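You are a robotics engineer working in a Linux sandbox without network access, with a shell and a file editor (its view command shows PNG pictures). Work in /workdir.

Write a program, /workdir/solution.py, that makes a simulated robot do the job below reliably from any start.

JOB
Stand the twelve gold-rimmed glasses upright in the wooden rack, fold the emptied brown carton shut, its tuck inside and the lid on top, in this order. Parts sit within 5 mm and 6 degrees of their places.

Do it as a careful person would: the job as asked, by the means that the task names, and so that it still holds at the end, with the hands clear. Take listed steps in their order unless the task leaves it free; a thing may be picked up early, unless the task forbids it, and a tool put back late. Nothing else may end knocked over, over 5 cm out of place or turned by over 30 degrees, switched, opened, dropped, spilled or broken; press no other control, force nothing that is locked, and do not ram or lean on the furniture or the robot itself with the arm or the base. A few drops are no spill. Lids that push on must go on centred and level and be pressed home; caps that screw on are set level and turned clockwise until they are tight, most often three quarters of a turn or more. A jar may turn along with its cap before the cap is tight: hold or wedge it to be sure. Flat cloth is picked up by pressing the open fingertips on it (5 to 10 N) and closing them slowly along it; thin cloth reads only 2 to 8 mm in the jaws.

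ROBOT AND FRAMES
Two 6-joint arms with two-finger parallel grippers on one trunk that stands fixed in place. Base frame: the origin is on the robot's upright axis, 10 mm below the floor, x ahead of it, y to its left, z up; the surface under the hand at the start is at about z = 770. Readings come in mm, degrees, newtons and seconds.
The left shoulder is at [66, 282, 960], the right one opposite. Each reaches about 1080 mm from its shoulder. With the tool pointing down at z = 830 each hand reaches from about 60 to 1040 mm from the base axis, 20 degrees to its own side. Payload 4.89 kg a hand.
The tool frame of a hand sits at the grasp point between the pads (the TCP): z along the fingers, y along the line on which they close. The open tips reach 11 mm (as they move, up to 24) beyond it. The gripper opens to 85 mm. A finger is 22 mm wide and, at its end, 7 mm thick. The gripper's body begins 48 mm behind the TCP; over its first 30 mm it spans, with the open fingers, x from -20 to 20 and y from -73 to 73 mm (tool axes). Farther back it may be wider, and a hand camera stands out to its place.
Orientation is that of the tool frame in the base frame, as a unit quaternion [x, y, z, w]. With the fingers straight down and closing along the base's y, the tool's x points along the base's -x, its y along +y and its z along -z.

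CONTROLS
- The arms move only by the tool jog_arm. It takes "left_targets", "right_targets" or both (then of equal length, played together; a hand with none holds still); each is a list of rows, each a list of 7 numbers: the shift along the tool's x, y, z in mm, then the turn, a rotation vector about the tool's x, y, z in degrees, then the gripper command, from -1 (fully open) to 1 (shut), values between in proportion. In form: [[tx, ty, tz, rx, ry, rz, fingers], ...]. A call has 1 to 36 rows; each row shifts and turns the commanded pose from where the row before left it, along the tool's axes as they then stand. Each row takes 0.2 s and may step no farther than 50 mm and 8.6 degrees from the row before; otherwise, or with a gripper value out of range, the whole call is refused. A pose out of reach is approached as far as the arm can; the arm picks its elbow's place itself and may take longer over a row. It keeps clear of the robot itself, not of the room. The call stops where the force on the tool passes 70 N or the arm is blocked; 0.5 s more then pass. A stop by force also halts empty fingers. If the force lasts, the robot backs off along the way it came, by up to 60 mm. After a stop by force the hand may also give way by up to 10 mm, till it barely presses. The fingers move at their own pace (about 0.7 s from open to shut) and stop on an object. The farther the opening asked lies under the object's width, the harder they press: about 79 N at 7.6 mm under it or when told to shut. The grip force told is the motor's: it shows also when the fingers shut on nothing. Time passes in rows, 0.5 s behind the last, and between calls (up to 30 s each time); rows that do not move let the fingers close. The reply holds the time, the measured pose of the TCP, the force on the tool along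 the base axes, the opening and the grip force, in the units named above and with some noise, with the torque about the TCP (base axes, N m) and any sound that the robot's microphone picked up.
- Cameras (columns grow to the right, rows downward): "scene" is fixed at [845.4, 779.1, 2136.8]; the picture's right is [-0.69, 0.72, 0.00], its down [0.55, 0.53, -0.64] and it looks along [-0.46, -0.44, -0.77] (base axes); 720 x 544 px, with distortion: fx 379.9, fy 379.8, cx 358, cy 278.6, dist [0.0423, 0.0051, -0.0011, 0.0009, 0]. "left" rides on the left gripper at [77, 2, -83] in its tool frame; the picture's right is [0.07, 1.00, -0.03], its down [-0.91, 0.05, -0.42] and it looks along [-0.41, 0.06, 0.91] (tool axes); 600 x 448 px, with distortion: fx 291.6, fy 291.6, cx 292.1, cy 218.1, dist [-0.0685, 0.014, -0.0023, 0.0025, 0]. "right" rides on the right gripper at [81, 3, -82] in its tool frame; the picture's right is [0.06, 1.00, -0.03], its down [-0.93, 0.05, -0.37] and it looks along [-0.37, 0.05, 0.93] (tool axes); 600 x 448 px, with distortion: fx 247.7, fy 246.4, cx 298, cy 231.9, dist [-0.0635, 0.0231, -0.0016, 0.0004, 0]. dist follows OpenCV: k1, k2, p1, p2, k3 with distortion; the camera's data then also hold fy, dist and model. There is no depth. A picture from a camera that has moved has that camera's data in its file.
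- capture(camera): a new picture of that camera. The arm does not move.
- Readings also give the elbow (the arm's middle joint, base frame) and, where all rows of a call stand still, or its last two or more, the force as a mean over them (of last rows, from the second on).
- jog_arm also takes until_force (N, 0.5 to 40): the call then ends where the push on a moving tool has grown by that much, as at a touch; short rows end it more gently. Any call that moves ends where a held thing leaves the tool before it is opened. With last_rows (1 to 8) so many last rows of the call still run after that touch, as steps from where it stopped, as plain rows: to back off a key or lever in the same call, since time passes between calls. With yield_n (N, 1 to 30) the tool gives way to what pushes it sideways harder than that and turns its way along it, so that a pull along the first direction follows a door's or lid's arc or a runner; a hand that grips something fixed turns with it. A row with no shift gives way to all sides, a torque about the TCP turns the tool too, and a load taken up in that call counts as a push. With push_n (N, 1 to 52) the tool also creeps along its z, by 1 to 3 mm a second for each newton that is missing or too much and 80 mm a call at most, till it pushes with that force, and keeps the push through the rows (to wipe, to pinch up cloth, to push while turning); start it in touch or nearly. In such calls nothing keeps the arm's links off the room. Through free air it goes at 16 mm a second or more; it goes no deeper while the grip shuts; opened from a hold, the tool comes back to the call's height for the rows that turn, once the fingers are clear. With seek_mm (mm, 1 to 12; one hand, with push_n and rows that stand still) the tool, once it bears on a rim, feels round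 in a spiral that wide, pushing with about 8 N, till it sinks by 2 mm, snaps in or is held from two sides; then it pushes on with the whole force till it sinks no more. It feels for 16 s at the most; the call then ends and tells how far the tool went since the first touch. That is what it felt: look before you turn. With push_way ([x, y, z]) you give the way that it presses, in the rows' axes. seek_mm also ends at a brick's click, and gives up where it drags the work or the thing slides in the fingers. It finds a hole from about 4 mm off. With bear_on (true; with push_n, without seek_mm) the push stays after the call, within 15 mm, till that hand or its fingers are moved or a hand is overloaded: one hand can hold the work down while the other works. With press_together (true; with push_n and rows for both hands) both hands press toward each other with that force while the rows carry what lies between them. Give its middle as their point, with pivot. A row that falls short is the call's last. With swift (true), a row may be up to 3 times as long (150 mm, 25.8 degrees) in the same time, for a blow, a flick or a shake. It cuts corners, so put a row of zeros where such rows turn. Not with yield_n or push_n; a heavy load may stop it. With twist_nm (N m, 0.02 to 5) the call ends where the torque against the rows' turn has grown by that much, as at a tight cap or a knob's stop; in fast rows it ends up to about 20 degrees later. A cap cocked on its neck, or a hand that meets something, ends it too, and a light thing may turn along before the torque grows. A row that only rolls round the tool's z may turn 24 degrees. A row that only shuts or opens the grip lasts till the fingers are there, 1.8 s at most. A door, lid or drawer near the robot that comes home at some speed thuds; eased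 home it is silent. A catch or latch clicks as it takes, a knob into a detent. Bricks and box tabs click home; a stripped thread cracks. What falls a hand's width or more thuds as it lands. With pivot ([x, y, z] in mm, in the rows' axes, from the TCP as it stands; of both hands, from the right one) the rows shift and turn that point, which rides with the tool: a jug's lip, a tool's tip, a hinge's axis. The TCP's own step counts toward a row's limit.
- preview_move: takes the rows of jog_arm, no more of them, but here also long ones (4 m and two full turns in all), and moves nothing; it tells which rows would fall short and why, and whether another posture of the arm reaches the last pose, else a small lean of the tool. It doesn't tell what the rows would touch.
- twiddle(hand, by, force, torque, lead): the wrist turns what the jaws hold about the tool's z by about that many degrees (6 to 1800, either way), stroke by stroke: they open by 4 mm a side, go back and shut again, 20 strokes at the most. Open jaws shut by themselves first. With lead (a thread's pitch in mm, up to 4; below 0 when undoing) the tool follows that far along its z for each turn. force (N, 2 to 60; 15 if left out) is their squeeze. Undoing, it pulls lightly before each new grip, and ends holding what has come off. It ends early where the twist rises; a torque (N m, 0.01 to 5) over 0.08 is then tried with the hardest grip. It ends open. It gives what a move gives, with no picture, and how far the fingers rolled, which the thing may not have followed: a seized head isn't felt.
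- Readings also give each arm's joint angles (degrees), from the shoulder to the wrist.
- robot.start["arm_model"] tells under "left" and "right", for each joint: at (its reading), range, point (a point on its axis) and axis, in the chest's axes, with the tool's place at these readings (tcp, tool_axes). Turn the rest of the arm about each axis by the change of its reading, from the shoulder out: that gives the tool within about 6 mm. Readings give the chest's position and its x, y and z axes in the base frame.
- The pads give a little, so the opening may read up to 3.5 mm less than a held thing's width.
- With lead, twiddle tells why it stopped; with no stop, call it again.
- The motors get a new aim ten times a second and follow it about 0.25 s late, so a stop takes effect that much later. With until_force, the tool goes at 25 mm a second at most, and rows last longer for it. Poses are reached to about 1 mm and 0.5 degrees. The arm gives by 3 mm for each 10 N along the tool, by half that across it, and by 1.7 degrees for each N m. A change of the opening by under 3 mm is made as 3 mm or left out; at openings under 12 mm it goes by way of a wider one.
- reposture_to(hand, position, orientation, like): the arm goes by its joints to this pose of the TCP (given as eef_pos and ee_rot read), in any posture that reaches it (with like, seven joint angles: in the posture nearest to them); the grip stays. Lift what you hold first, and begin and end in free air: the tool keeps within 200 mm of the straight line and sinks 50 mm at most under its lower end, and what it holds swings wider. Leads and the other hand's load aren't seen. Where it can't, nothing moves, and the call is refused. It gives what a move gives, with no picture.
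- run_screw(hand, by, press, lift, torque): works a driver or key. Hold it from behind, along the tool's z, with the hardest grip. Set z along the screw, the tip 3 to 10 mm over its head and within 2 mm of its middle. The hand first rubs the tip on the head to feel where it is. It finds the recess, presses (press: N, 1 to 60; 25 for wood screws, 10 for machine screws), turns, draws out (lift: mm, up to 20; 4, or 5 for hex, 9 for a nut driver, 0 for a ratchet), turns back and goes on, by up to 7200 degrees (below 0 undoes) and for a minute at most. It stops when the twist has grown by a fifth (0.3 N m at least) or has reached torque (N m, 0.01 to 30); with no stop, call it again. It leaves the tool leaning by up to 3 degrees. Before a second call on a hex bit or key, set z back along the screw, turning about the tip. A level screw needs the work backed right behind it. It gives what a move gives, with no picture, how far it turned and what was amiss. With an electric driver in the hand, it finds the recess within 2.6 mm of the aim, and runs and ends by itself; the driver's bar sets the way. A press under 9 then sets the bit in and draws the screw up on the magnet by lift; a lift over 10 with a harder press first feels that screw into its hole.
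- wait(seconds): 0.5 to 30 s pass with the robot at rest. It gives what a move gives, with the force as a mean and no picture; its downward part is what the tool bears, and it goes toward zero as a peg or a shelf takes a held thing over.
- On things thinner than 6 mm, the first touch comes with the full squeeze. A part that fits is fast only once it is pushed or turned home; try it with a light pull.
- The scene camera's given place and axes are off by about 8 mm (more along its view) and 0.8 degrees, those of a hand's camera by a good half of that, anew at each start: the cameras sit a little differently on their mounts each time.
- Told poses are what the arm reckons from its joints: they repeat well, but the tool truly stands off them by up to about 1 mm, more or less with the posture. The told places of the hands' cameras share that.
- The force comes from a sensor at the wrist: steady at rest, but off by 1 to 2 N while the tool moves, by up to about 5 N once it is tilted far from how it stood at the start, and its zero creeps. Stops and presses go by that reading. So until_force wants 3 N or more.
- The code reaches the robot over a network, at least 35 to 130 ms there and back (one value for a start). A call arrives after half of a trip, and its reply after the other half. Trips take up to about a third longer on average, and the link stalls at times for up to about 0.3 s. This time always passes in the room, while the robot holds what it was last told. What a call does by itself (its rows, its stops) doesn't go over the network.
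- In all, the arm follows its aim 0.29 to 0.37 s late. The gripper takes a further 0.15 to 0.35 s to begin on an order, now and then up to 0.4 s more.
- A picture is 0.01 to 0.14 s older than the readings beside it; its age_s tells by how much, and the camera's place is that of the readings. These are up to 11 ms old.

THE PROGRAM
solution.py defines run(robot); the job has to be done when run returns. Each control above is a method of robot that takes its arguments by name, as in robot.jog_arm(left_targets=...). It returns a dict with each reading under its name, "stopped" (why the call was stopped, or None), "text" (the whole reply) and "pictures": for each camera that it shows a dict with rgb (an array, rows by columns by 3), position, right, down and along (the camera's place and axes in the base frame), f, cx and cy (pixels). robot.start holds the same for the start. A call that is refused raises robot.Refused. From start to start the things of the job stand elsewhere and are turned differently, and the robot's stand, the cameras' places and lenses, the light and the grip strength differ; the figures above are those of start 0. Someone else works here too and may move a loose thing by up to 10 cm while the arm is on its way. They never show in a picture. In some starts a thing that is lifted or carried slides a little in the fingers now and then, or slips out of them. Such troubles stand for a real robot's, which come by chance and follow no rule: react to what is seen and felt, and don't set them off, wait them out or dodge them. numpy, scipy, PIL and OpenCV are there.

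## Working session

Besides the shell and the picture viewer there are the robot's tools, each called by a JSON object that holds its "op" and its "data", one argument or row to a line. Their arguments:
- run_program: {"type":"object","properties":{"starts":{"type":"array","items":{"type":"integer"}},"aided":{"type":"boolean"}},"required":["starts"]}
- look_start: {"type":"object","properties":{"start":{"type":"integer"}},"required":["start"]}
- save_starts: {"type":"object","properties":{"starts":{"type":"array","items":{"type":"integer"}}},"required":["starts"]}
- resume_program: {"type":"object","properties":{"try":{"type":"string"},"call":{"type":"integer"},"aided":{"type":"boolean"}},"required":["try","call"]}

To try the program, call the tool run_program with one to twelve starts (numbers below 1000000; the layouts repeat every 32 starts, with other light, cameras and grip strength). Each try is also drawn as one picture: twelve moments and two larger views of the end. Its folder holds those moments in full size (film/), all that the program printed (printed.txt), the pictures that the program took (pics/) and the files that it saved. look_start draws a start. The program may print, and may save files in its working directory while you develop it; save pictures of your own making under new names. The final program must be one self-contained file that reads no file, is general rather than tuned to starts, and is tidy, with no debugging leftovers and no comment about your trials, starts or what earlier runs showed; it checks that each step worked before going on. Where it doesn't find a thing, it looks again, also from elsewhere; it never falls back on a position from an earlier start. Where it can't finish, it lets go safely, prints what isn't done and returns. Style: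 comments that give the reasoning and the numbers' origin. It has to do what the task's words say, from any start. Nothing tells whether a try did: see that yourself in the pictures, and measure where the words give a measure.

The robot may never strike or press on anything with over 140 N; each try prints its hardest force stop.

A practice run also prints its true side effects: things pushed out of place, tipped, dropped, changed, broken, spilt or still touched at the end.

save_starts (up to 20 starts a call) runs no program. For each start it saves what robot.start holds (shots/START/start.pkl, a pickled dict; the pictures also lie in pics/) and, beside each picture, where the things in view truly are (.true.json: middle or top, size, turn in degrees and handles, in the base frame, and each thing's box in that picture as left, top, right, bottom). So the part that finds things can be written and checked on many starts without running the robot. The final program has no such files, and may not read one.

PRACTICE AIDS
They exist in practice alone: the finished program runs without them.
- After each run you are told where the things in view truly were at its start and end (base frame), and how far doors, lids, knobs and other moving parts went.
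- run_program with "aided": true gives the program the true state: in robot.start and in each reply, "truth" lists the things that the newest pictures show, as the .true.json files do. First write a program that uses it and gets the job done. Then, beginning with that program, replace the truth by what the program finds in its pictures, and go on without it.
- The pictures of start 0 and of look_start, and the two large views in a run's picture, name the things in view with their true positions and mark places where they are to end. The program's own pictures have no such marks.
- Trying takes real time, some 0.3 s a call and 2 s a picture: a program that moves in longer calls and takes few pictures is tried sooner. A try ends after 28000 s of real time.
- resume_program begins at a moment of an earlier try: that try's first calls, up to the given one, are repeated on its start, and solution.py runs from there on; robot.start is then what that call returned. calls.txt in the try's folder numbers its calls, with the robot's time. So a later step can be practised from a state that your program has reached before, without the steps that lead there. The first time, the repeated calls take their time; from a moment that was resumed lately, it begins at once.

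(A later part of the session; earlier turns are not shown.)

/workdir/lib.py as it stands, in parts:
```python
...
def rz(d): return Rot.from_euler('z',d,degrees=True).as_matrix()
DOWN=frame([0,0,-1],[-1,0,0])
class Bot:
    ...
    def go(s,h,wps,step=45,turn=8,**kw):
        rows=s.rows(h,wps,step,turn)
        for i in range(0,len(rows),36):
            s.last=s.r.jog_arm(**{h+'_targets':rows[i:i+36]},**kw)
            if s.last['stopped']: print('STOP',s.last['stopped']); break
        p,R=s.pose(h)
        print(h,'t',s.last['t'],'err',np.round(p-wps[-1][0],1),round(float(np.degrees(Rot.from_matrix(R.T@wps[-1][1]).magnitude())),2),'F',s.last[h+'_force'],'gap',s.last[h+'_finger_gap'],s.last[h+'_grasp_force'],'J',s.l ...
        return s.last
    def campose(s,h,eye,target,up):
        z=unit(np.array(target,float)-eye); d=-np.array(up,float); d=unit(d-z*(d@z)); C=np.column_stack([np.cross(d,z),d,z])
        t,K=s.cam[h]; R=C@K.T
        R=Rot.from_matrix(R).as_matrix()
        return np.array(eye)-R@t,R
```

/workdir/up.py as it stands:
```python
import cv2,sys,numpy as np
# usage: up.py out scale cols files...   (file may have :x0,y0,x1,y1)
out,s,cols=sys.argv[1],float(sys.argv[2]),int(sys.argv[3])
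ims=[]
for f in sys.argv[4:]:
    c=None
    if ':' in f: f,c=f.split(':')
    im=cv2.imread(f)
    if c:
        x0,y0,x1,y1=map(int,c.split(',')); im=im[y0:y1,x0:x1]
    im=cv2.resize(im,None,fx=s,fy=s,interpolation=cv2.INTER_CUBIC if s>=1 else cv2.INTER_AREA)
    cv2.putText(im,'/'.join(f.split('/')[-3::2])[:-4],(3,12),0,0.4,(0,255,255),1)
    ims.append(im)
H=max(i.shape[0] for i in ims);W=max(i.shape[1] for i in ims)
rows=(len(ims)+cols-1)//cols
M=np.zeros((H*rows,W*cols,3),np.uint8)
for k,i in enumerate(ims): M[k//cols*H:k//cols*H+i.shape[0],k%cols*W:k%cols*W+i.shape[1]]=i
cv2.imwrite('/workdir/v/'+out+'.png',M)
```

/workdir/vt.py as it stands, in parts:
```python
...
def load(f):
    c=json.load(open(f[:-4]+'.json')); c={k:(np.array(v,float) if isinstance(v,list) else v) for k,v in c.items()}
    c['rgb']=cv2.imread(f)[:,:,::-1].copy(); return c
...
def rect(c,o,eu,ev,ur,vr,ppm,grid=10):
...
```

View /workdir/v/a.png

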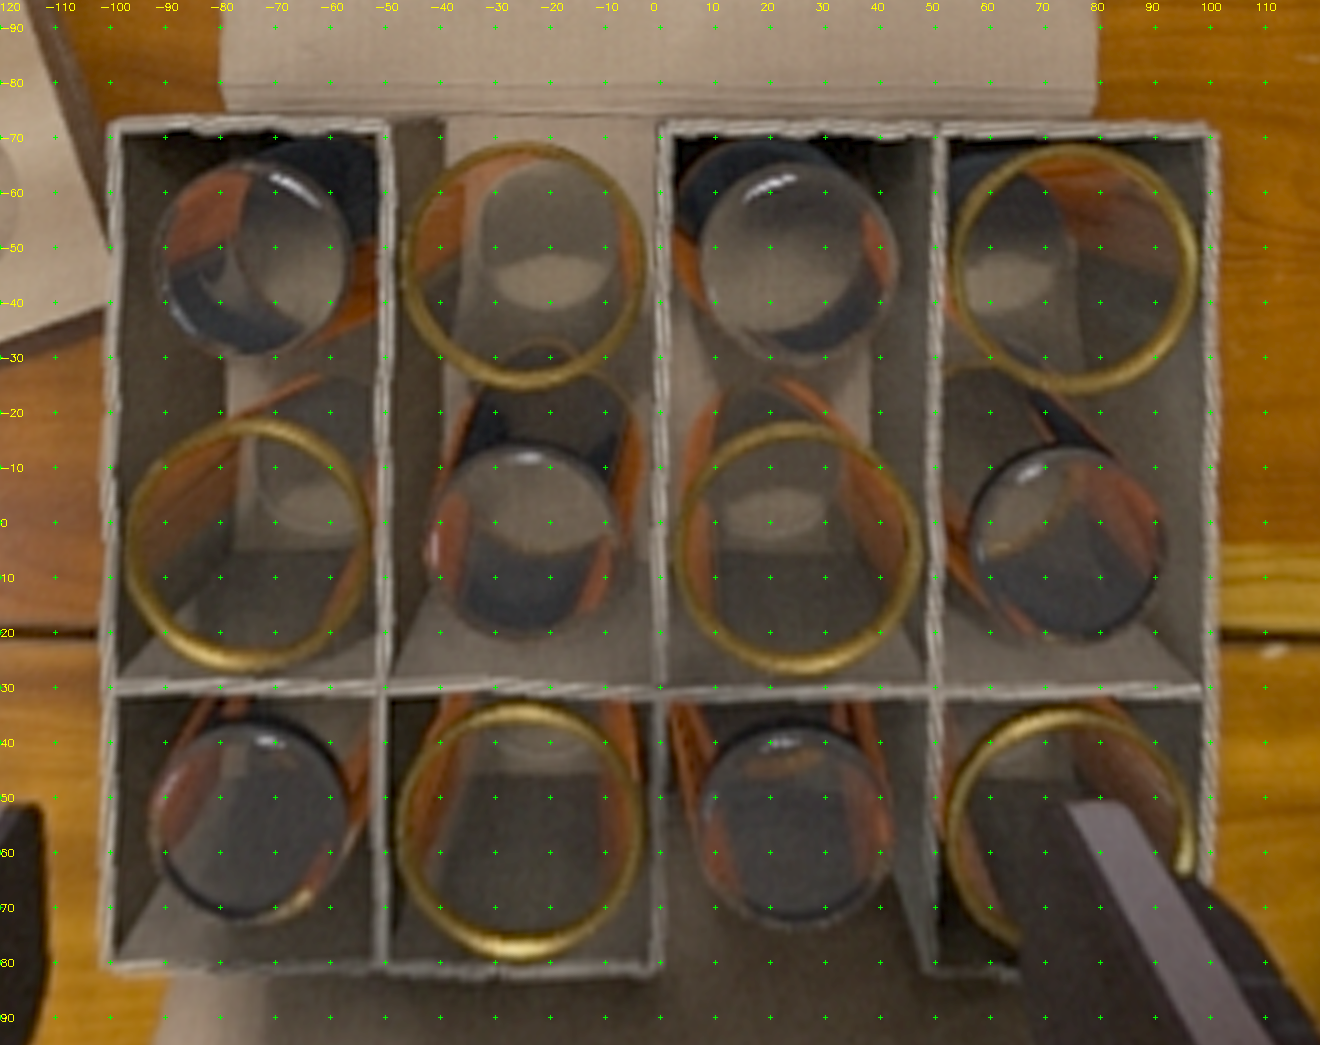

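```bash
cd /workdir; cat >> lib.py <<'E'
    def still(s,h,n=2,g=None,**kw):
        if g is not None: s.g[h]=g
        s.last=s.r.jog_arm(**{h+'_targets':[[0,0,0,0,0,0,float(s.g[h])]]*n},**kw)
        s.show(h,'still'); return s.last
    def show(s,h,tag=''):
        l=s.last
        print(tag,h,'t',l['t'],l[h+'_eef_pos'],'F',l[h+'_force'],'T',l[h+'_torque'],'gap',l[h+'_finger_gap'],l[h+'_grasp_force'],l['stopped'],{k:v for k,v in l.items() if k not in s.r.start and k not in('truth',) and 'allow' not in k})
def G(gap): return float(np.clip(1-2*gap/85.,-1,1))
def carton_truth(tr):
    g=np.array([t['centre'] for t in tr if 'gold' in t['name']]); c=g.mean(0)
    ct=[t for t in tr if t['name']=='brown carton'][0]
    R=rz(ct['yaw']+90); l=(g-c)@R
    ij=np.column_stack([np.round(l[:,0]/(ct['size'][1]/3.1)),np.round(l[:,1]/(ct['size'][0]/4.03)-.5)+.5])
    A=np.linalg.lstsq(ij,(g-c)[:,:2],rcond=None)[0]
    yaw=np.degrees(np.arctan2(A[0,1]-2*A[1,0],A[0,0]+2*A[1,1]))
    return c,yaw,np.linalg.norm(A,axis=1),ct['foot_top_z']
E
cat > e2.py <<'E'
def run(robot):
    b=Bot(robot); h='left'
    c,yaw,pitch,(z0,z1)=carton_truth(robot.start['truth']); print(c,yaw,pitch,z0,z1)
    R=rz(yaw)@DOWN
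    def cell(i,j,z): return np.array([*(c+rz(yaw)@[pitch[0]*(i-1),pitch[1]*(j-1.5),0])[:2],z])
    b.go(h,[(cell(0,1,z1+50),R,G(8))])
    for k in range(3): b.still(h)
    b.go(h,[(cell(0,1,z1+50),R)])
    b.still(h)
    b.go(h,[(cell(0,1,z1+50),R)])
    b.still(h)
    robot.capture(camera='left')
    b.go(h,[(cell(0,1,z1+24-25),R)],until_force=4)
    b.still(h)
    for g in (12,15,18,21,24,28):
        b.still(h,3,G(g))
    b.go(h,[(cell(0,1,z1+24-25+20),R)],step=5)
    b.still(h,4)
    r=robot.capture(camera='left'); print([t for t in r['truth'] if 'gold' in t['name'] and t['centre'][2]>805])
    b.go(h,[(cell(0,1,z1+24-25+80),R)],step=10)
    b.still(h,4)
    r=robot.capture(camera='left'); print([t for t in r['truth'] if 'gold' in t['name'] and t['centre'][2]>805])
    p,Q=b.campose('right',np.array([620,-80,940.]),cell(0,1,z1+60),(0,0,-1))
    b.go('right',[(p,Q)])
    robot.capture(camera='right')
    b.go(h,[(cell(0,1,z1+24-25),R)],until_force=4)
    b.still(h,3,G(12))
    b.go(h,[(cell(0,1,z1+60),R)])
E
cat lib.py e2.py > solution.py
```

```text
(no output)
```

{"op": "run_program", "data": {
  "starts": [0],
  "aided": true
}}

```text
start 0: the program ran to its end; ended at 47 s after 28 calls; force stops 0; side effects: dozen glass02 is still touched; picture: runs/004_start0/film.png
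truly, at the start (base frame, mm): wooden glass rack middle [694.0, -105.0, 778.0], turned -74.0 degrees; gold-rimmed shot glass middle [853.0, 236.0, 803.0], turned -93.0 degrees; gold-rimmed shot glass middle [850.0, 185.0, 803.0], turned -93.0 degrees; gold-rimmed shot glass middle [848.0, 134.0, 803.0], turned -93.0 degrees; gold-rimmed shot glass middle [845.0, 82.0, 803.0], turned -93.0 degrees; gold-rimmed shot glass middle [800.0, 239.0, 803.0], turned -93.0 degrees; gold-rimmed shot glass middle [798.0, 188.0, 803.0], turned -93.0 degrees; gold-rimmed shot glass middle [795.0, 136.0, 803.0], turned -93.0 degrees; gold-rimmed shot glass middle [792.0, 85.0, 803.0], turned -93.0 degrees; gold-rimmed shot glass middle [748.0, 242.0, 803.0], turned -93.0 degrees; gold-rimmed shot glass middle [745.0, 190.0, 803.0], turned -93.0 degrees; gold-rimmed shot glass middle [742.0, 139.0, 803.0], turned -93.0 degrees; gold-rimmed shot glass middle [739.0, 88.0, 803.0], turned -93.0 degrees; brown carton middle [796.0, 162.0, 802.0], turned -93.0 degrees; kitchen scale tare button middle [664.0, 374.0, 789.0], slid to -0.0 (shut 0.0, open 2.0); brown carton slotted tuck middle [604.0, 172.0, 782.0], turned to 40.0 degrees (shut 0.0, open 80.0)
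truly, at the end (base frame, mm): wooden glass rack middle [694.0, -105.0, 778.0], turned -74.0 degrees; gold-rimmed shot glass middle [853.0, 236.0, 803.0], turned -93.0 degrees; gold-rimmed shot glass middle [850.0, 185.0, 803.0], turned -93.0 degrees; gold-rimmed shot glass middle [848.0, 134.0, 803.0], turned -93.0 degrees; gold-rimmed shot glass middle [845.0, 82.0, 803.0], turned -93.0 degrees; gold-rimmed shot glass middle [800.0, 239.0, 803.0], turned -93.0 degrees; gold-rimmed shot glass middle [798.0, 188.0, 803.0], turned -93.0 degrees; gold-rimmed shot glass middle [795.0, 136.0, 803.0], turned -93.0 degrees; gold-rimmed shot glass middle [792.0, 85.0, 803.0], turned -93.0 degrees; gold-rimmed shot glass middle [748.0, 242.0, 803.0], turned -93.0 degrees; gold-rimmed shot glass middle [745.0, 191.0, 803.0], turned -93.0 degrees; gold-rimmed shot glass middle [740.0, 138.0, 861.0], turned -94.0 degrees; gold-rimmed shot glass middle [739.0, 88.0, 803.0], turned -93.0 degrees; brown carton middle [796.0, 162.0, 802.0], turned -93.0 degrees; brown carton front wall middle [682.0, 168.0, 771.0], turned to 90.0 degrees (shut 0.0, open 90.0); brown carton top flap middle [623.0, 171.0, 773.0], turned to 87.5 degrees (shut 0.0, open 100.0)
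truly, parts that move: kitchen scale tare button slides from 0 (shut) to 2 (open) mm: -0 at the start, -0 to -0 on the way, -0 at the end; brown carton slotted tuck turns from 0 (shut) to 80 (open) degrees: 40 at the start, 40 to 40 on the way, 40 at the end; brown carton front wall turns from 0 (shut) to 90 (open) degrees: 90 at the start, 90 to 90 on the way, 90 at the end; brown carton top flap turns from 0 (shut) to 100 (open) degrees: 87.1 at the start, 87.1 to 87.5 on the way, 87.5 at the end
, 0.1]}
still left t 17.7 [742.0, 139.3, 835.3] F [-0.3, 0.0, 3.0] T [-0.01, -0.07, 0.01] gap 14.8 0.0 None {'left_mean force': [-0.2, 0.36, 2.94], 'right_mean force': [0.04, -0.28, 0.12]}
still left t 19.1 [742.1, 139.3, 835.5] F [0.2, 0.1, 3.5] T [-0.01, -0.04, -0.01] gap 17.1 0.0 None {'left_mean force': [0.08, 0.16, 3.36], 'right_mean force': [0.02, -0.35, 0.07]}
still left t 20.6 [742.2, 139.3, 835.8] F [0.1, 0.3, 3.4] T [-0.06, -0.07, -0.01] gap 20.9 0.2 None {'left_mean force': [0.24, 0.13, 3.47], 'right_mean force': [0.03, -0.31, 0.06]}
still left t 22.0 [742.5, 139.0, 835.8] F [0.4, -0.2, 4.7] T [-0.1, 0.01, -0.01] gap 22.0 0.0 None {'left_mean force': [-0.01, -0.18, 4.66], 'right_mean force': [0.08, -0.27, 0.02]}
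still left t 28.6 [742.4, 138.8, 835.8] F [0.3, 0.5, 0.5] T [-0.09, -0.03, 0.0] gap 23.2 0.0 None {'left_mean force': [0.35, 0.31, 0.61], 'right_mean force': [0.09, -0.28, 0.05]}
left t 30.2 err [-0.6  0.8 -2.6] 0.75 F [0.1, 0.0, -0.7] gap 23.2 0.0 J [11.7, 41.2, 0.0, 77.0, 118.0, 89.5, 8.3]
still left t 31.8 [741.5, 139.8, 851.3] F [0.2, -0.1, -0.6] T [-0.01, 0.02, -0.01] gap 23.2 0.1 None {'left_mean force': [0.11, -0.04, -0.74], 'right_mean force': [0.15, -0.31, 0.05]}
[{'name': 'gold-rimmed shot glass', 'centre': [740.0, 139.0, 819.0], 'size': [46.0, 46.0, 63.0], 'yaw': -94.0, 'tilt': 3, 'foot_top_z': [786.0, 852.0]}]
left t 34.1 err [-0.3 -0.2  0.9] 0.22 F [0.1, 0.2, -1.0] gap 23.6 0.1 J [11.9, 37.6, 0.0, 73.4, 110.9, 89.9, 9.0]
still left t 35.7 [741.9, 138.9, 914.8] F [0.2, 0.4, -1.0] T [-0.07, 0.03, -0.01] gap 23.6 0.1 None {'left_mean force': [0.13, 0.2, -0.94], 'right_mean force': [0.17, -0.27, 0.02]}
[{'name': 'gold-rimmed shot glass', 'centre': [741.0, 139.0, 882.0], 'size': [46.0, 46.0, 63.0], 'yaw': -93.0, 'tilt': 2, 'foot_top_z': [850.0, 915.0]}]
right t 38.8 err [-0.6 -0.   0.3] 0.24 F [-0.5, -2.2, 0.3] gap 85.1 0.2 J [12.9, 33.6, 0.0, 105.0, 186.5, 52.3, -26.4]
STOP stopped in row 2 (left hand): the force on the tool changed by as much as was asked; the commanded pose now lies on the row's line, as far along as the tool got
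left t 43.3 err [0.6 0.3 1.9] 0.52 F [0.4, 0.2, 1.1] gap 23.6 0.0 J [12.0, 42.3, 0.0, 77.8, 120.3, 90.3, 9.1]
still left t 45.8 [742.8, 139.4, 836.2] F [0.5, 0.2, 1.7] T [-0.01, 0.07, 0.02] gap 12.5 0.1 None {'left_mean force': [0.43, 0.18, 1.18], 'right_mean force': [-0.64, -2.38, 0.09]}
left t 47.0 err [-0.4 -0.4 -0.7] 0.46 F [0.4, 0.6, -0.9] gap 12.5 0.0 J [11.9, 38.7, 0.0, 74.6, 113.2, 89.9, 8.5]
```

```bash
cd /workdir; head -22 runs/004_start0/printed.txt | cut -c1-230; ls runs/004_start0/pics/*.png; P=runs/004_start0/pics; python3 up.py a 1.2 2 $(ls $P/*.png | tail -4)
```

```text
[796.25 162.   803.  ] -3.0508402136057104 [52.82163383 51.40783555] 769.0 835.0
left t 2.3 err [-0.4 -0.3 -0.7] 0.25 F [-0.2, 0.5, 0.3] gap 7.6 0.0 J [11.9, 39.2, 0.0, 75.3, 114.4, 90.0, 9.0]
still left t 3.5 [741.6, 138.9, 884.5] F [0.4, 0.2, 0.4] T [-0.05, 0.06, -0.01] gap 7.6 0.1 None {'left_mean force': [0.14, 0.33, 0.51], 'right_mean force': [0.15, -0.2, 0.18]}
still left t 4.7 [741.6, 138.9, 884.5] F [0.1, 0.1, 0.5] T [-0.04, 0.01, 0.0] gap 7.6 0.0 None {'left_mean force': [0.11, 0.37, 0.53], 'right_mean force': [0.12, -0.21, 0.23]}
still left t 5.9 [741.6, 138.9, 884.5] F [0.2, 0.2, 0.7] T [-0.06, 0.03, 0.0] gap 7.6 0.0 None {'left_mean force': [0.13, 0.36, 0.58], 'right_mean force': [0.11, -0.19, 0.23]}
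left t 6.9 err [0.1 0.6 0.6] 0.39 F [0.1, 0.5, 0.3] gap 7.6 0.1 J [11.9, 39.2, 0.0, 75.2, 114.4, 90.0, 8.5]
still left t 8.1 [742.1, 139.6, 885.5] F [-0.2, 0.4, 0.4] T [-0.07, -0.02, 0.0] gap 7.6 0.0 None {'left_mean force': [0.06, 0.37, 0.4], 'right_mean force': [0.1, -0.27, 0.23]}
left t 9.1 err [ 0.8 -0.2 -0.4] 0.19 F [0.1, 0.5, 0.4] gap 7.6 0.0 J [11.9, 39.3, 0.0, 75.1, 114.4, 90.0, 9.0]
still left t 10.3 [742.9, 139.0, 884.7] F [0.2, 0.7, 0.3] T [-0.1, 0.02, 0.0] gap 7.6 0.0 None {'left_mean force': [0.15, 0.52, 0.38], 'right_mean force': [0.07, -0.2, 0.2]}
left t 13.3 err [-0.3  0.2  0.4] 0.19 F [-0.1, 0.0, 1.1] gap 7.6 0.1 J [11.9, 42.4, 0.0, 77.9, 120.3, 90.0, 9.0]
still left t 14.5 [741.7, 139.3, 834.2] F [-0.5, 0.0, 1.7] T [-0.04, -0.06, 0.01] gap 7.6 0.1 None {'left_mean force': [-0.17, 0.11, 1.43], 'right_mean force': [0.05, -0.22, 0.12]}
still left t 16.3 [741.7, 139.3, 834.6] F [-0.1, 0.6, 1.5] T [-0.09, 0.0, 0.02] gap 11.0 0.0 None {'left_mean force': [-0.36, 0.28, 1.36], 'right_mean force': [0.04, -0.27, 0.1]}
still left t 17.7 [742.0, 139.3, 835.3] F [-0.3, 0.0, 3.0] T [-0.01, -0.07, 0.01] gap 14.8 0.0 None {'left_mean force': [-0.2, 0.36, 2.94], 'right_mean force': [0.04, -0.28, 0.12]}
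still left t 19.1 [742.1, 139.3, 835.5] F [0.2, 0.1, 3.5] T [-0.01, -0.04, -0.01] gap 17.1 0.0 None {'left_mean force': [0.08, 0.16, 3.36], 'right_mean force': [0.02, -0.35, 0.07]}
still left t 20.6 [742.2, 139.3, 835.8] F [0.1, 0.3, 3.4] T [-0.06, -0.07, -0.01] gap 20.9 0.2 None {'left_mean force': [0.24, 0.13, 3.47], 'right_mean force': [0.03, -0.31, 0.06]}
still left t 22.0 [742.5, 139.0, 835.8] F [0.4, -0.2, 4.7] T [-0.1, 0.01, -0.01] gap 22.0 0.0 None {'left_mean force': [-0.01, -0.18, 4.66], 'right_mean force': [0.08, -0.27, 0.02]}
still left t 28.6 [742.4, 138.8, 835.8] F [0.3, 0.5, 0.5] T [-0.09, -0.03, 0.0] gap 23.2 0.0 None {'left_mean force': [0.35, 0.31, 0.61], 'right_mean force': [0.09, -0.28, 0.05]}
left t 30.2 err [-0.6  0.8 -2.6] 0.75 F [0.1, 0.0, -0.7] gap 23.2 0.0 J [11.7, 41.2, 0.0, 77.0, 118.0, 89.5, 8.3]
still left t 31.8 [741.5, 139.8, 851.3] F [0.2, -0.1, -0.6] T [-0.01, 0.02, -0.01] gap 23.2 0.1 None {'left_mean force': [0.11, -0.04, -0.74], 'right_mean force': [0.15, -0.31, 0.05]}
[{'name': 'gold-rimmed shot glass', 'centre': [740.0, 139.0, 819.0], 'size': [46.0, 46.0, 63.0], 'yaw': -94.0, 'tilt': 3, 'foot_top_z': [786.0, 852.0]}]
left t 34.1 err [-0.3 -0.2  0.9] 0.22 F [0.1, 0.2, -1.0] gap 23.6 0.1 J [11.9, 37.6, 0.0, 73.4, 110.9, 89.9, 9.0]
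still left t 35.7 [741.9, 138.9, 914.8] F [0.2, 0.4, -1.0] T [-0.07, 0.03, -0.01] gap 23.6 0.1 None {'left_mean force': [0.13, 0.2, -0.94], 'right_mean force': [0.17, -0.27, 0.02]}
runs/004_start0/pics/000_left.png
runs/004_start0/pics/000_right.png
runs/004_start0/pics/000_scene.png
runs/004_start0/pics/010_left.png
runs/004_start0/pics/024_left.png
runs/004_start0/pics/028_left.png
runs/004_start0/pics/030_right.png
```

View /workdir/v/a.png

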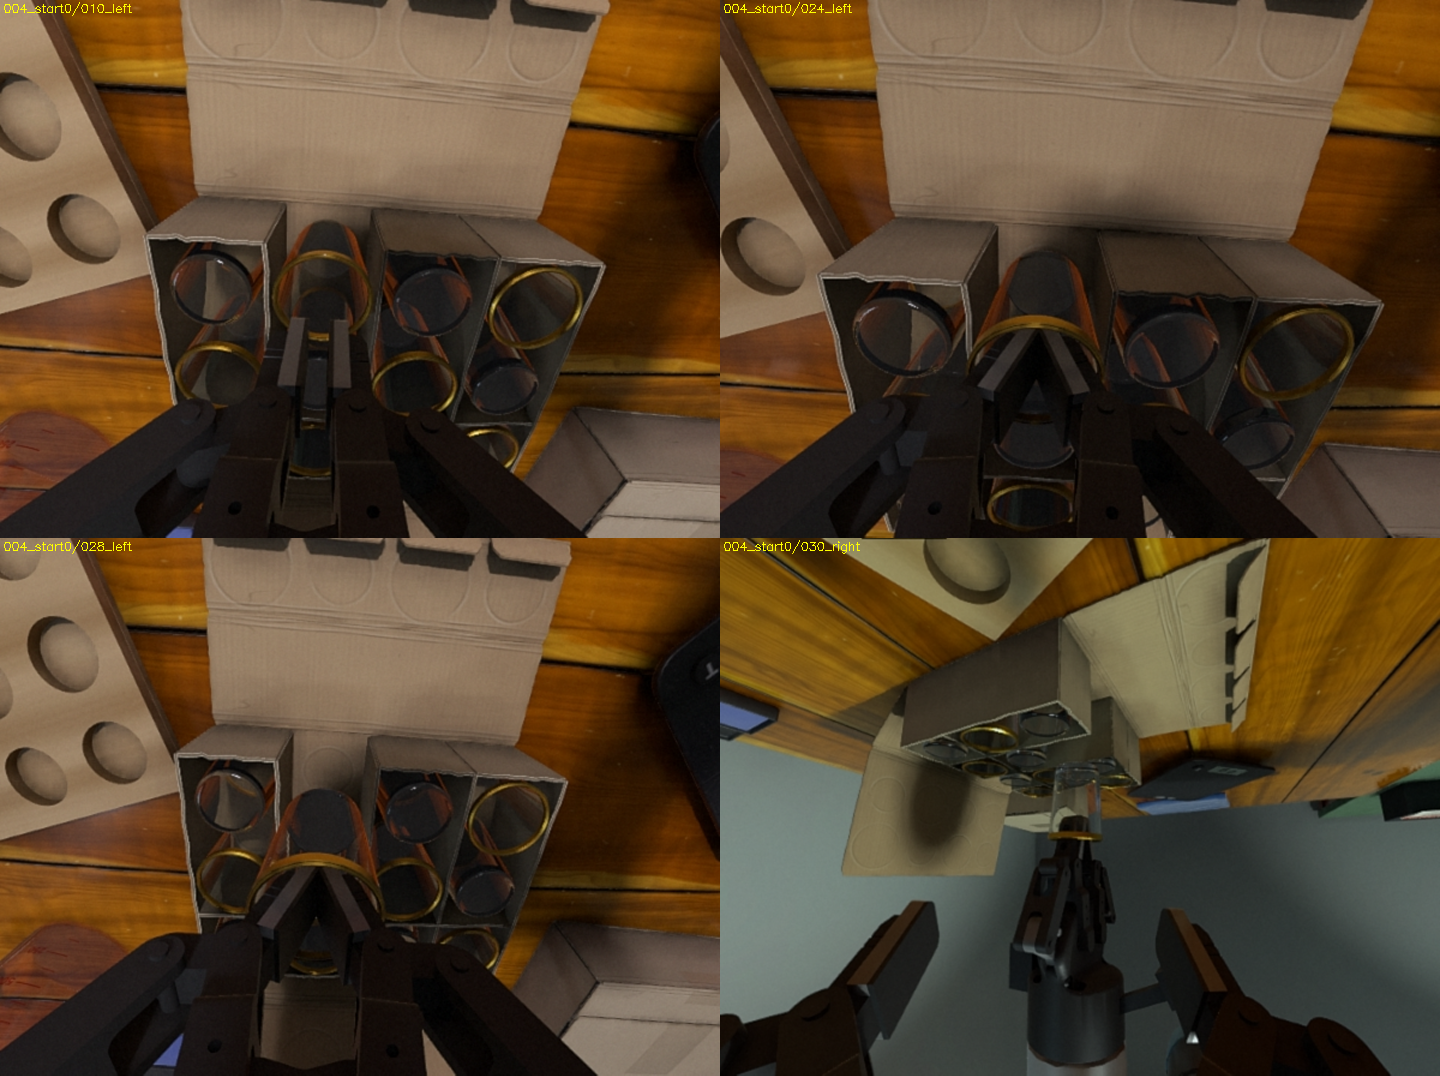

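```bash
cd /workdir; cat > lib.py <<'E'
import numpy as np, cv2, json, pickle
from scipy.spatial.transform import Rotation as Rot, Slerp
np.set_printoptions(precision=2,suppress=True,linewidth=200)
LOG=open('log.txt','w')
def print(*a,_p=print): _p(*a,file=LOG,flush=True)
def unit(v):
    v=np.asarray(v,float); return v/np.linalg.norm(v)
def frame(z,x):
    z=unit(z); x=np.asarray(x,float); x=unit(x-z*(x@z)); return np.column_stack([x,np.cross(z,x),z])
def rz(d): return Rot.from_euler('z',d,degrees=True).as_matrix()
def ry(d): return Rot.from_euler('y',d,degrees=True).as_matrix()
def rx(d): return Rot.from_euler('x',d,degrees=True).as_matrix()
DOWN=frame([0,0,-1],[-1,0,0]); Z=np.array([0,0,1.])
def G(gap): return float(np.clip(1-2*gap/85.,-1,1))
class Bot:
    def __init__(s,robot):
        s.r=robot; s.last=robot.start; s.g={h:G(robot.start[h+'_finger_gap']) for h in('left','right')}
        s.cmd={h:s.pose(h) for h in ('left','right')}
        s.cam={'left':(np.array([76.6,3,-83.2]),np.array([[0.0712,-0.9071,-0.4149],[0.9968,0.0501,0.0612],[-0.0347,-0.418,0.9078]])),'right':(np.array([81,3.1,-81.2]),np.array([[0.0612,-0.9276,-0.3687],[0.9977,0.0461,0.0494],[-0.0288,-0.3709,0.9282]]))}
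        s.n=0
    def pose(s,h):
        return np.array(s.last[h+'_eef_pos'],float), Rot.from_quat(s.last[h+'_ee_rot']).as_matrix()
    def path(s,h,wps,step=45,turn=8):
        p,R=s.cmd[h]; out=[]
        for w in wps:
            q,Q=np.array(w[0],float),w[1]
            if len(w)>2 and w[2] is not None: s.g[h]=w[2]
            rv=Rot.from_matrix(R.T@Q).as_rotvec(degrees=True)
            n=max(1,int(np.ceil(max(np.linalg.norm(q-p)/step,np.linalg.norm(rv)/turn))))
            d=(q-p)/n; dR=Rot.from_rotvec(rv/n,degrees=True).as_matrix()
            for i in range(n):
                row=[float(x) for x in(*(R.T@d),*(rv/n),s.g[h])]; R=R@dR; p=p+d
                out.append((row,p,R))
        return out
    def go(s,h,wps,step=45,turn=8,tag='',**kw):
        P=s.path(h,wps,step,turn)
        for i in range(0,len(P),36):
            ch=P[i:i+36]
            s.last=s.r.jog_arm(**{h+'_targets':[c[0] for c in ch]},**kw)
            if s.last['stopped']:
                import re
                m=re.search(r'row (\d+)',s.last['stopped'])
                if m and "row's line" in s.last['stopped']:
                    k=int(m.group(1))-1; a=s.cmd[h] if k==0 else ch[k-1][1:]; e=ch[k][1:]
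                    d=e[0]-a[0]; t=(s.pose(h)[0]-a[0])@d/max(d@d,1e-9)
                    s.cmd[h]=(a[0]+t*d,a[1]@Rot.from_rotvec(np.clip(t,0,1)*Rot.from_matrix(a[1].T@e[1]).as_rotvec()).as_matrix())
                else: s.cmd[h]=s.pose(h)
                break
            s.cmd[h]=ch[-1][1:]
        s.show(h,tag or 'go'); return s.last
    def campose(s,h,eye,target,up):
        eye=np.array(eye,float)
        z=unit(np.array(target,float)-eye); d=-np.array(up,float); d=unit(d-z*(d@z)); C=np.column_stack([np.cross(d,z),d,z])
        t,K=s.cam[h]; R=Rot.from_matrix(C@K.T).as_matrix()
        return eye-R@t,R
    def still(s,h,n=2,g=None,tag='still',**kw):
        if g is not None: s.g[h]=g
        s.last=s.r.jog_arm(**{h+'_targets':[[0,0,0,0,0,0,float(s.g[h])]]*n},**kw)
        s.show(h,tag); return s.last
    def show(s,h,tag=''):
        l=s.last; p,R=s.pose(h)
        print(tag,h[0],'t',l['t'],p,'e',p-s.cmd[h][0],Rot.from_matrix(R@s.cmd[h][1].T).as_rotvec(degrees=True).round(1),'F',l.get(h+'_mean force',l[h+'_force']),'gap',l[h+'_finger_gap'],l[h+'_grasp_force'],l['stopped'] or '',{k:v for k,v in l.items() if k not in s.r.start and k not in('truth','pictures') and 'allow' not in k and 'mean' not in k} or '')
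    def cap(s,c):
        r=s.r.capture(camera=c); s.truth=r.get('truth',[]); s.n+=1
        pickle.dump({'pic':r['pictures'][c],'truth':s.truth,'last':{k:v for k,v in s.last.items() if k not in('pictures','truth')},'cmd':s.cmd},open(f'cap{s.n:03d}_{c}.pkl','wb'))
        return r
    def moved(s):
        old=[t['centre'] for t in s.r.start.get('truth',[])]
        for t in s.truth:
            if 'brown' in t['name'] and 'now' in t: print('    ',t['name'][13:],t['now'],t['pivot'],t['centre'])
            elif t['centre'] not in old and any(k in t['name'] for k in('gold','brown','rack')): print('    ',t['name'][-6:],t['centre'],t.get('tilt'),t.get('yaw'))
def carton_truth(tr):
    g=np.array([t['centre'] for t in tr if 'gold' in t['name']]); c=g.mean(0)
    ct=[t for t in tr if t['name']=='brown carton'][0]
    R=rz(ct['yaw']+90); l=(g-c)@R
    ij=np.column_stack([np.round(l[:,0]/(ct['size'][1]/3.1)),np.round(l[:,1]/(ct['size'][0]/4.03)-.5)+.5])
    A=np.linalg.lstsq(ij,(g-c)[:,:2],rcond=None)[0]
    yaw=np.degrees(np.arctan2(A[0,1]-2*A[1,0],A[0,0]+2*A[1,1]))
    return c,yaw,np.linalg.norm(A,axis=1),ct['foot_top_z']
E
cat > e3.py <<'E'
def run(robot):
    b=Bot(robot); h='left'
    p=np.array([600,200,950.])
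    b.go(h,[(p,DOWN,G(36))])
    for d in [(0,0,0),(0.3,0,0),(0.3,0,0),(0.3,0,0),(0.3,0,0),(0,0.3,0),(0,0.3,0),(0,0.3,0),(-0.3,0,0),(-.3,0,0),(-.3,0,0),(0.01,0,0),(0.01,0,0),(0.01,0,0),(0,0,-2),(0,0,-2),(0,0,-2),(0,0,-2),(0,0,-2),(0,0,10),(0,0,-10),(0,0,10),(0,0,-10)]:
        p=p+d; b.go(h,[(p,DOWN)],tag=str(d))
    for d in [(0,0,-2)]*5+[(0,0,10),(0,0,-10)]*2:
        p=p+d; b.go(h,[(p,DOWN)],tag='uf'+str(d),until_force=5)
    RL=frame([0,-1,0],[0,0,1]); pL=np.array([500,60,1000.])
    b.go(h,[(pL+[0,100,0],RL),(pL,RL)]); print(b.last['left_joint angles'])
    b.cap('scene')
    RL=frame([0,-1,0],[0,0,-1])
    b.go(h,[(pL,frame([0,-1,0],[-1,0,0])),(pL,RL)]); print(b.last['left_joint angles'])
    q,Q=b.campose('right',pL+[0,0,170],pL+[0,0,0],(0,1,0))
    print(q,Q)
    b.go('right',[(q+[0,-50,30],Q),(q,Q)])
    b.cap('right');b.cap('scene');b.cap('left')
    b.still(h,2,1);b.cap('right');b.cap('left')
    b.still(h,2,-1);b.cap('right');b.cap('left')
E
cat lib.py e3.py > solution.py
```

```text
(no output)
```

{"op": "run_program", "data": {
  "starts": [0],
  "aided": true
}}

```text
start 0: the program ran to its end; ended at 53 s after 46 calls; force stops 0; side effects: none; picture: runs/005_start0/film.png
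truly, at the start (base frame, mm): wooden glass rack middle [694.0, -105.0, 778.0], turned -74.0 degrees; gold-rimmed shot glass middle [853.0, 236.0, 803.0], turned -93.0 degrees; gold-rimmed shot glass middle [850.0, 185.0, 803.0], turned -93.0 degrees; gold-rimmed shot glass middle [848.0, 134.0, 803.0], turned -93.0 degrees; gold-rimmed shot glass middle [845.0, 82.0, 803.0], turned -93.0 degrees; gold-rimmed shot glass middle [800.0, 239.0, 803.0], turned -93.0 degrees; gold-rimmed shot glass middle [798.0, 188.0, 803.0], turned -93.0 degrees; gold-rimmed shot glass middle [795.0, 136.0, 803.0], turned -93.0 degrees; gold-rimmed shot glass middle [792.0, 85.0, 803.0], turned -93.0 degrees; gold-rimmed shot glass middle [748.0, 242.0, 803.0], turned -93.0 degrees; gold-rimmed shot glass middle [745.0, 190.0, 803.0], turned -93.0 degrees; gold-rimmed shot glass middle [742.0, 139.0, 803.0], turned -93.0 degrees; gold-rimmed shot glass middle [739.0, 88.0, 803.0], turned -93.0 degrees; brown carton middle [796.0, 162.0, 802.0], turned -93.0 degrees; kitchen scale tare button middle [664.0, 374.0, 789.0], slid to -0.0 (shut 0.0, open 2.0); brown carton slotted tuck middle [604.0, 172.0, 782.0], turned to 40.0 degrees (shut 0.0, open 80.0)
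truly, at the end (base frame, mm): wooden glass rack middle [694.0, -105.0, 778.0], turned -74.0 degrees; gold-rimmed shot glass middle [853.0, 236.0, 803.0], turned -93.0 degrees; gold-rimmed shot glass middle [850.0, 185.0, 803.0], turned -93.0 degrees; gold-rimmed shot glass middle [848.0, 134.0, 803.0], turned -93.0 degrees; gold-rimmed shot glass middle [845.0, 82.0, 803.0], turned -93.0 degrees; gold-rimmed shot glass middle [800.0, 239.0, 803.0], turned -93.0 degrees; gold-rimmed shot glass middle [798.0, 188.0, 803.0], turned -93.0 degrees; gold-rimmed shot glass middle [795.0, 136.0, 803.0], turned -93.0 degrees; gold-rimmed shot glass middle [792.0, 85.0, 803.0], turned -93.0 degrees; gold-rimmed shot glass middle [748.0, 242.0, 803.0], turned -93.0 degrees; gold-rimmed shot glass middle [745.0, 190.0, 803.0], turned -93.0 degrees; gold-rimmed shot glass middle [742.0, 139.0, 803.0], turned -93.0 degrees; gold-rimmed shot glass middle [739.0, 88.0, 803.0], turned -93.0 degrees; brown carton middle [796.0, 162.0, 802.0], turned -93.0 degrees; brown carton slotted tuck middle [604.0, 172.0, 782.0], turned to 40.0 degrees (shut 0.0, open 80.0); brown carton top flap middle [623.0, 171.0, 773.0], turned to 87.1 degrees (shut 0.0, open 100.0)
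truly, parts that move: kitchen scale tare button slides from 0 (shut) to 2 (open) mm: -0 at the start, -0 to -0 on the way, -0 at the end; brown carton slotted tuck turns from 0 (shut) to 80 (open) degrees: 40 at the start, 40 to 40 on the way, 40 at the end; brown carton top flap turns from 0 (shut) to 100 (open) degrees: 87.1 at the start, 87.1 to 87.1 on the way, 87.1 at the end
```

```bash
cd /workdir; D=$(ls -d runs/* | tail -1); ls $D; cat $D/log.txt | cut -c1-200; python3 up.py a 1 2 $(ls $D/pics/*.png | tail -8 | head -4)
```

```text
calls.txt
cap001_scene.pkl
cap002_right.pkl
cap003_scene.pkl
cap004_left.pkl
cap005_right.pkl
cap006_left.pkl
cap007_right.pkl
cap008_left.pkl
film
film.png
log.txt
pics
printed.txt
solution.py
go l t 1.6 [599.2 199.7 949.7] e [-0.8 -0.3 -0.3] [0.  0.2 0.1] F [-0.1, 0.3, 0.3] gap 35.7 0.1  
(0, 0, 0) l t 2.6 [599.2 200.  949.9] e [-0.8  0.  -0.1] [-0.1  0.1  0.1] F [-0.04, 0.3, 0.35] gap 35.7 0.1  
(0.3, 0, 0) l t 3.6 [600.6 199.9 949.9] e [ 0.3 -0.1 -0.1] [-0.1  0.1  0.1] F [-0.2, 0.0, 0.5] gap 35.7 0.2  
(0.3, 0, 0) l t 4.5 [600.5 199.9 950. ] e [-0.1 -0.1  0. ] [-0.1  0.1  0.1] F [0.1, 0.2, 0.6] gap 35.7 0.0  
(0.3, 0, 0) l t 5.5 [600.5 199.9 950. ] e [-0.4 -0.1  0. ] [-0.1  0.1  0.1] F [-0.2, 0.1, 0.3] gap 35.7 0.1  
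(0.3, 0, 0) l t 6.5 [601.7 199.8 950.1] e [ 0.5 -0.2  0.1] [-0.1  0.1  0.1] F [0.1, 0.1, 0.2] gap 35.7 0.0  
(0, 0.3, 0) l t 7.5 [601.4 199.8 950.2] e [ 0.2 -0.5  0.2] [-0.1  0.1  0.1] F [0.2, 0.1, 0.6] gap 35.7 0.1  
(0, 0.3, 0) l t 8.5 [600.6 200.6 950.1] e [-0.6 -0.   0.1] [-0.1  0.1  0.1] F [0.4, 0.1, 0.3] gap 35.7 0.1  
(0, 0.3, 0) l t 9.5 [600.6 200.5 950.1] e [-0.6 -0.4  0.1] [-0.1  0.1  0.1] F [0.1, 0.1, 0.7] gap 35.7 0.1  
(-0.3, 0, 0) l t 10.5 [600.6 200.5 950.1] e [-0.3 -0.4  0.1] [-0.1  0.1  0.1] F [0.4, 0.4, 0.1] gap 35.7 0.0  
(-0.3, 0, 0) l t 11.6 [600.6 200.5 950.1] e [ 0.  -0.4  0.1] [-0.1  0.1  0.1] F [0.3, 0.1, 0.3] gap 35.7 0.0  
(-0.3, 0, 0) l t 12.6 [600.6 200.5 950.1] e [ 0.3 -0.4  0.1] [-0.1  0.1  0.1] F [0.3, 0.3, 0.2] gap 35.7 0.1  
(0.01, 0, 0) l t 13.6 [600.6 200.5 950.1] e [ 0.29 -0.4   0.1 ] [-0.1  0.1  0.1] F [0.21, 0.23, 0.29] gap 35.7 0.1  
(0.01, 0, 0) l t 14.6 [600.6 200.5 950.1] e [ 0.28 -0.4   0.1 ] [-0.1  0.1  0.1] F [0.22, 0.19, 0.27] gap 35.7 0.0  
(0.01, 0, 0) l t 15.6 [600.6 200.5 950.1] e [ 0.27 -0.4   0.1 ] [-0.1  0.1  0.1] F [0.16, 0.21, 0.23] gap 35.7 0.0  
(0, 0, -2) l t 16.6 [600.3 200.9 947.9] e [-0.03 -0.   -0.1 ] [-0.1  0.1  0.1] F [-0.1, 0.2, 0.7] gap 35.7 0.0  
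(0, 0, -2) l t 17.6 [600.3 200.8 946.1] e [-0.03 -0.1   0.1 ] [-0.1  0.1  0.1] F [-0.4, 0.4, 0.4] gap 35.7 0.0  
(0, 0, -2) l t 18.5 [600.2 200.9 944.2] e [-0.13 -0.    0.2 ] [-0.1  0.1  0.1] F [0.0, 0.2, 0.6] gap 35.7 0.0  
(0, 0, -2) l t 19.5 [600.3 200.9 941.9] e [-0.03 -0.   -0.1 ] [-0.1  0.1  0.1] F [0.1, 0.7, 0.9] gap 35.7 0.1  
(0, 0, -2) l t 20.5 [600.3 200.9 939.9] e [-0.03 -0.   -0.1 ] [-0.1  0.1  0.1] F [0.2, 0.1, 0.6] gap 35.7 0.0  
(0, 0, 10) l t 21.5 [600.1 200.9 950.3] e [-0.23 -0.    0.3 ] [-0.1  0.1  0.1] F [-0.1, 0.4, -0.2] gap 35.7 0.0  
(0, 0, -10) l t 22.5 [600.1 200.9 940. ] e [-0.23 -0.    0.  ] [-0.1  0.1  0.1] F [0.0, 0.5, 0.0] gap 35.7 0.1  
(0, 0, 10) l t 23.5 [599.8 201.  950.3] e [-0.53  0.1   0.3 ] [-0.1  0.1  0.1] F [0.2, 0.2, 0.1] gap 35.7 0.0  
(0, 0, -10) l t 24.5 [600.3 200.9 939.9] e [-0.03 -0.   -0.1 ] [-0.1  0.1  0.1] F [0.4, 0.4, 0.3] gap 35.7 0.1  
uf(0, 0, -2) l t 25.6 [600.  201.  937.8] e [-0.33  0.1  -0.2 ] [-0.1  0.1  0.1] F [0.2, 0.3, 0.5] gap 35.7 0.1  
uf(0, 0, -2) l t 26.6 [599.9 200.9 936. ] e [-0.43 -0.    0.  ] [-0.1  0.1  0.1] F [0.1, 0.6, 0.7] gap 35.7 0.1  
uf(0, 0, -2) l t 27.6 [600.1 200.9 934. ] e [-0.23 -0.    0.  ] [-0.1  0.1  0.1] F [0.3, 0.6, 0.7] gap 35.7 0.1  
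uf(0, 0, -2) l t 28.5 [600.1 201.1 931.8] e [-0.23  0.2  -0.2 ] [-0.1  0.1  0.1] F [0.5, 0.2, 0.3] gap 35.7 0.1  
uf(0, 0, -2) l t 29.5 [600.1 201.1 929.7] e [-0.23  0.2  -0.3 ] [-0.1  0.1  0.1] F [0.6, 0.3, 0.5] gap 35.7 0.1  
uf(0, 0, 10) l t 30.8 [600.2 200.8 940. ] e [-0.13 -0.1   0.  ] [-0.1  0.1  0.1] F [0.1, 0.4, -0.2] gap 35.7 0.0  
uf(0, 0, -10) l t 32.0 [599.9 201.  930.3] e [-0.43  0.1   0.3 ] [-0.1  0.1  0.1] F [0.1, 0.1, 0.7] gap 35.7 0.1  
uf(0, 0, 10) l t 33.2 [600.  200.9 940.1] e [-0.33 -0.    0.1 ] [-0.1  0.1  0.1] F [0.3, 0.2, 0.3] gap 35.7 0.1  
uf(0, 0, -10) l t 34.4 [599.9 200.9 930. ] e [-0.43 -0.    0.  ] [-0.1  0.1  0.1] F [0.2, 0.2, 0.7] gap 35.7 0.0  
go l t 38.8 [ 499.8   60.6 1000. ] e [-0.2  0.6 -0. ] [ 0.1  0.2 -0.1] F [2.0, 0.7, -1.0] gap 35.7 0.1  
[-2.2, 19.0, 0.0, 112.8, 44.8, 2.3, 3.1]
go l t 44.5 [ 499.4   60.7 1000.2] e [-0.6  0.7  0.2] [ 0.2 -0.   0.2] F [1.9, 0.1, -1.1] gap 35.7 0.0  
[-2.2, 17.8, 0.0, 114.7, 51.2, 2.0, -171.3]
[ 489.61   15.13 1064.92] [[ 0.06  1.   -0.03]
 [ 0.93 -0.05  0.37]
 [ 0.37 -0.05 -0.93]]
go r t 48.1 [ 490.    15.  1064.8] e [ 0.39 -0.13 -0.12] [0.1 0.1 0.1] F [0.4, -1.4, -1.1] gap 85.1 0.1  
still l t 50.3 [ 499.6   60.8 1000.1] e [-0.4  0.8  0.1] [0.1 0.1 0.1] F [2.02, 0.09, -0.88] gap 0.0 63.1  
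still l t 52.8 [ 499.6   60.8 1000.1] e [-0.4  0.8  0.1] [0.1 0.1 0.1] F [2.01, 0.09, -0.89] gap 85.1 0.1  
```

View /workdir/v/a.png

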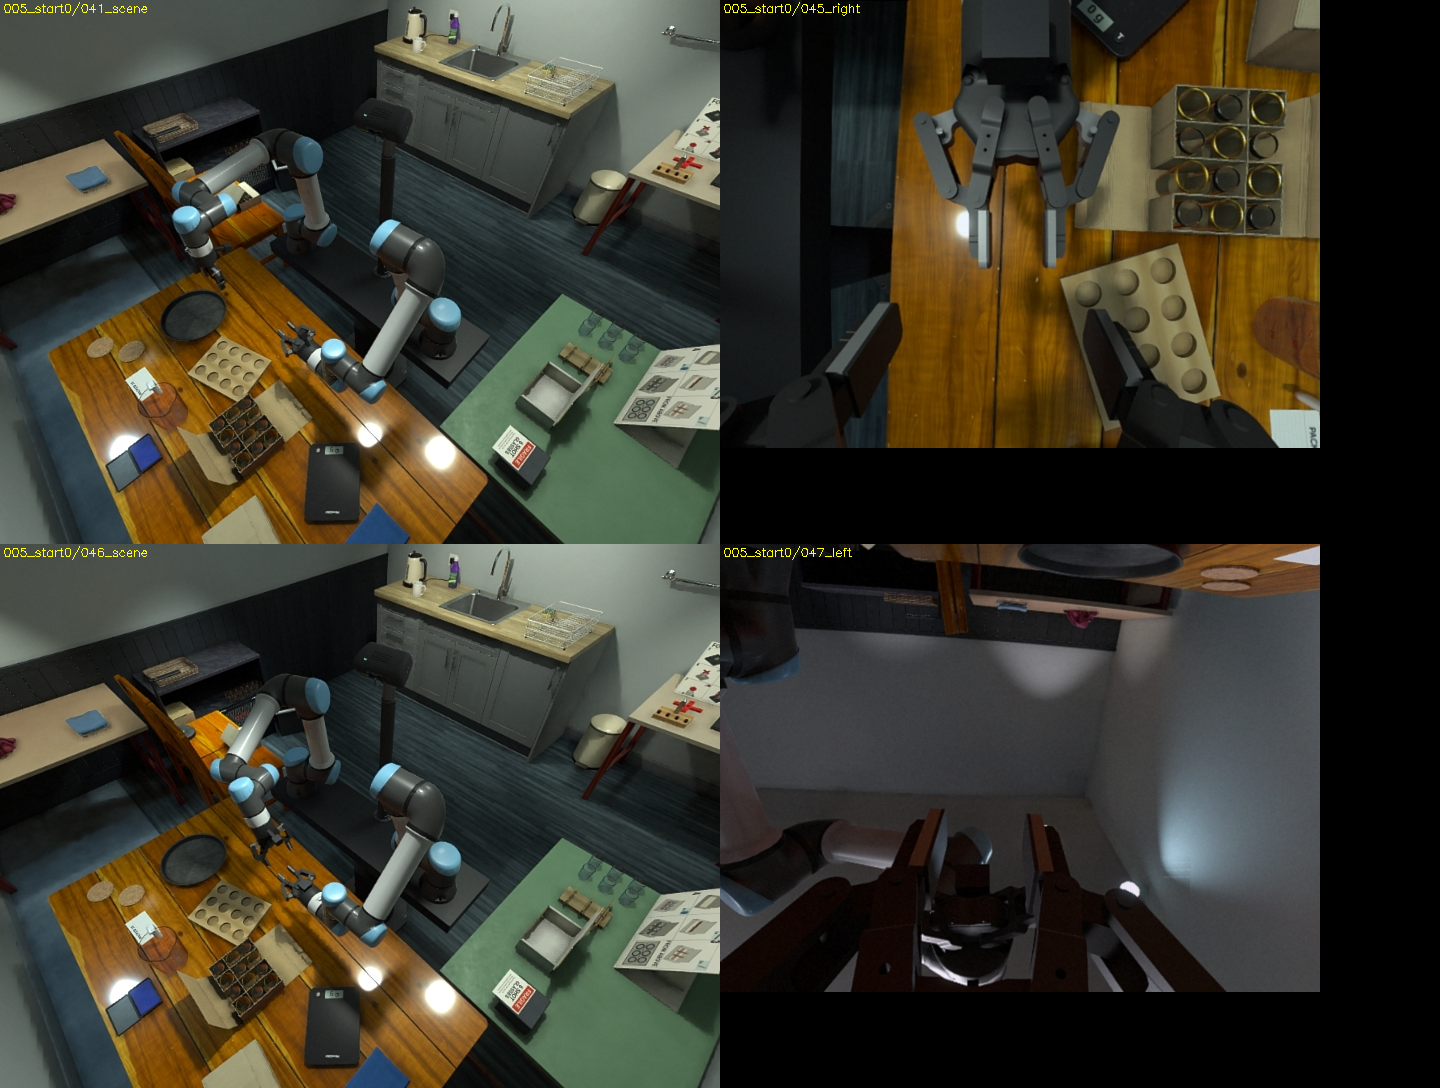

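```bash
cd /workdir; python3 -c "
from vt import *
o=[]
for f in ['cap002_right','cap005_right']:
    c=pickle.load(open('runs/005_start0/'+f+'.pkl','rb'))['pic']
    im=rect(c,[499.5,60.7,1005],[0,-1,0],[1,0,0],(-70,35),(-70,70),5)
    o.append((255*(im/255.)**0.6).astype(np.uint8))
cv2.imwrite('v/a.png',np.hstack(o))
"
```

```text
(no output)
```

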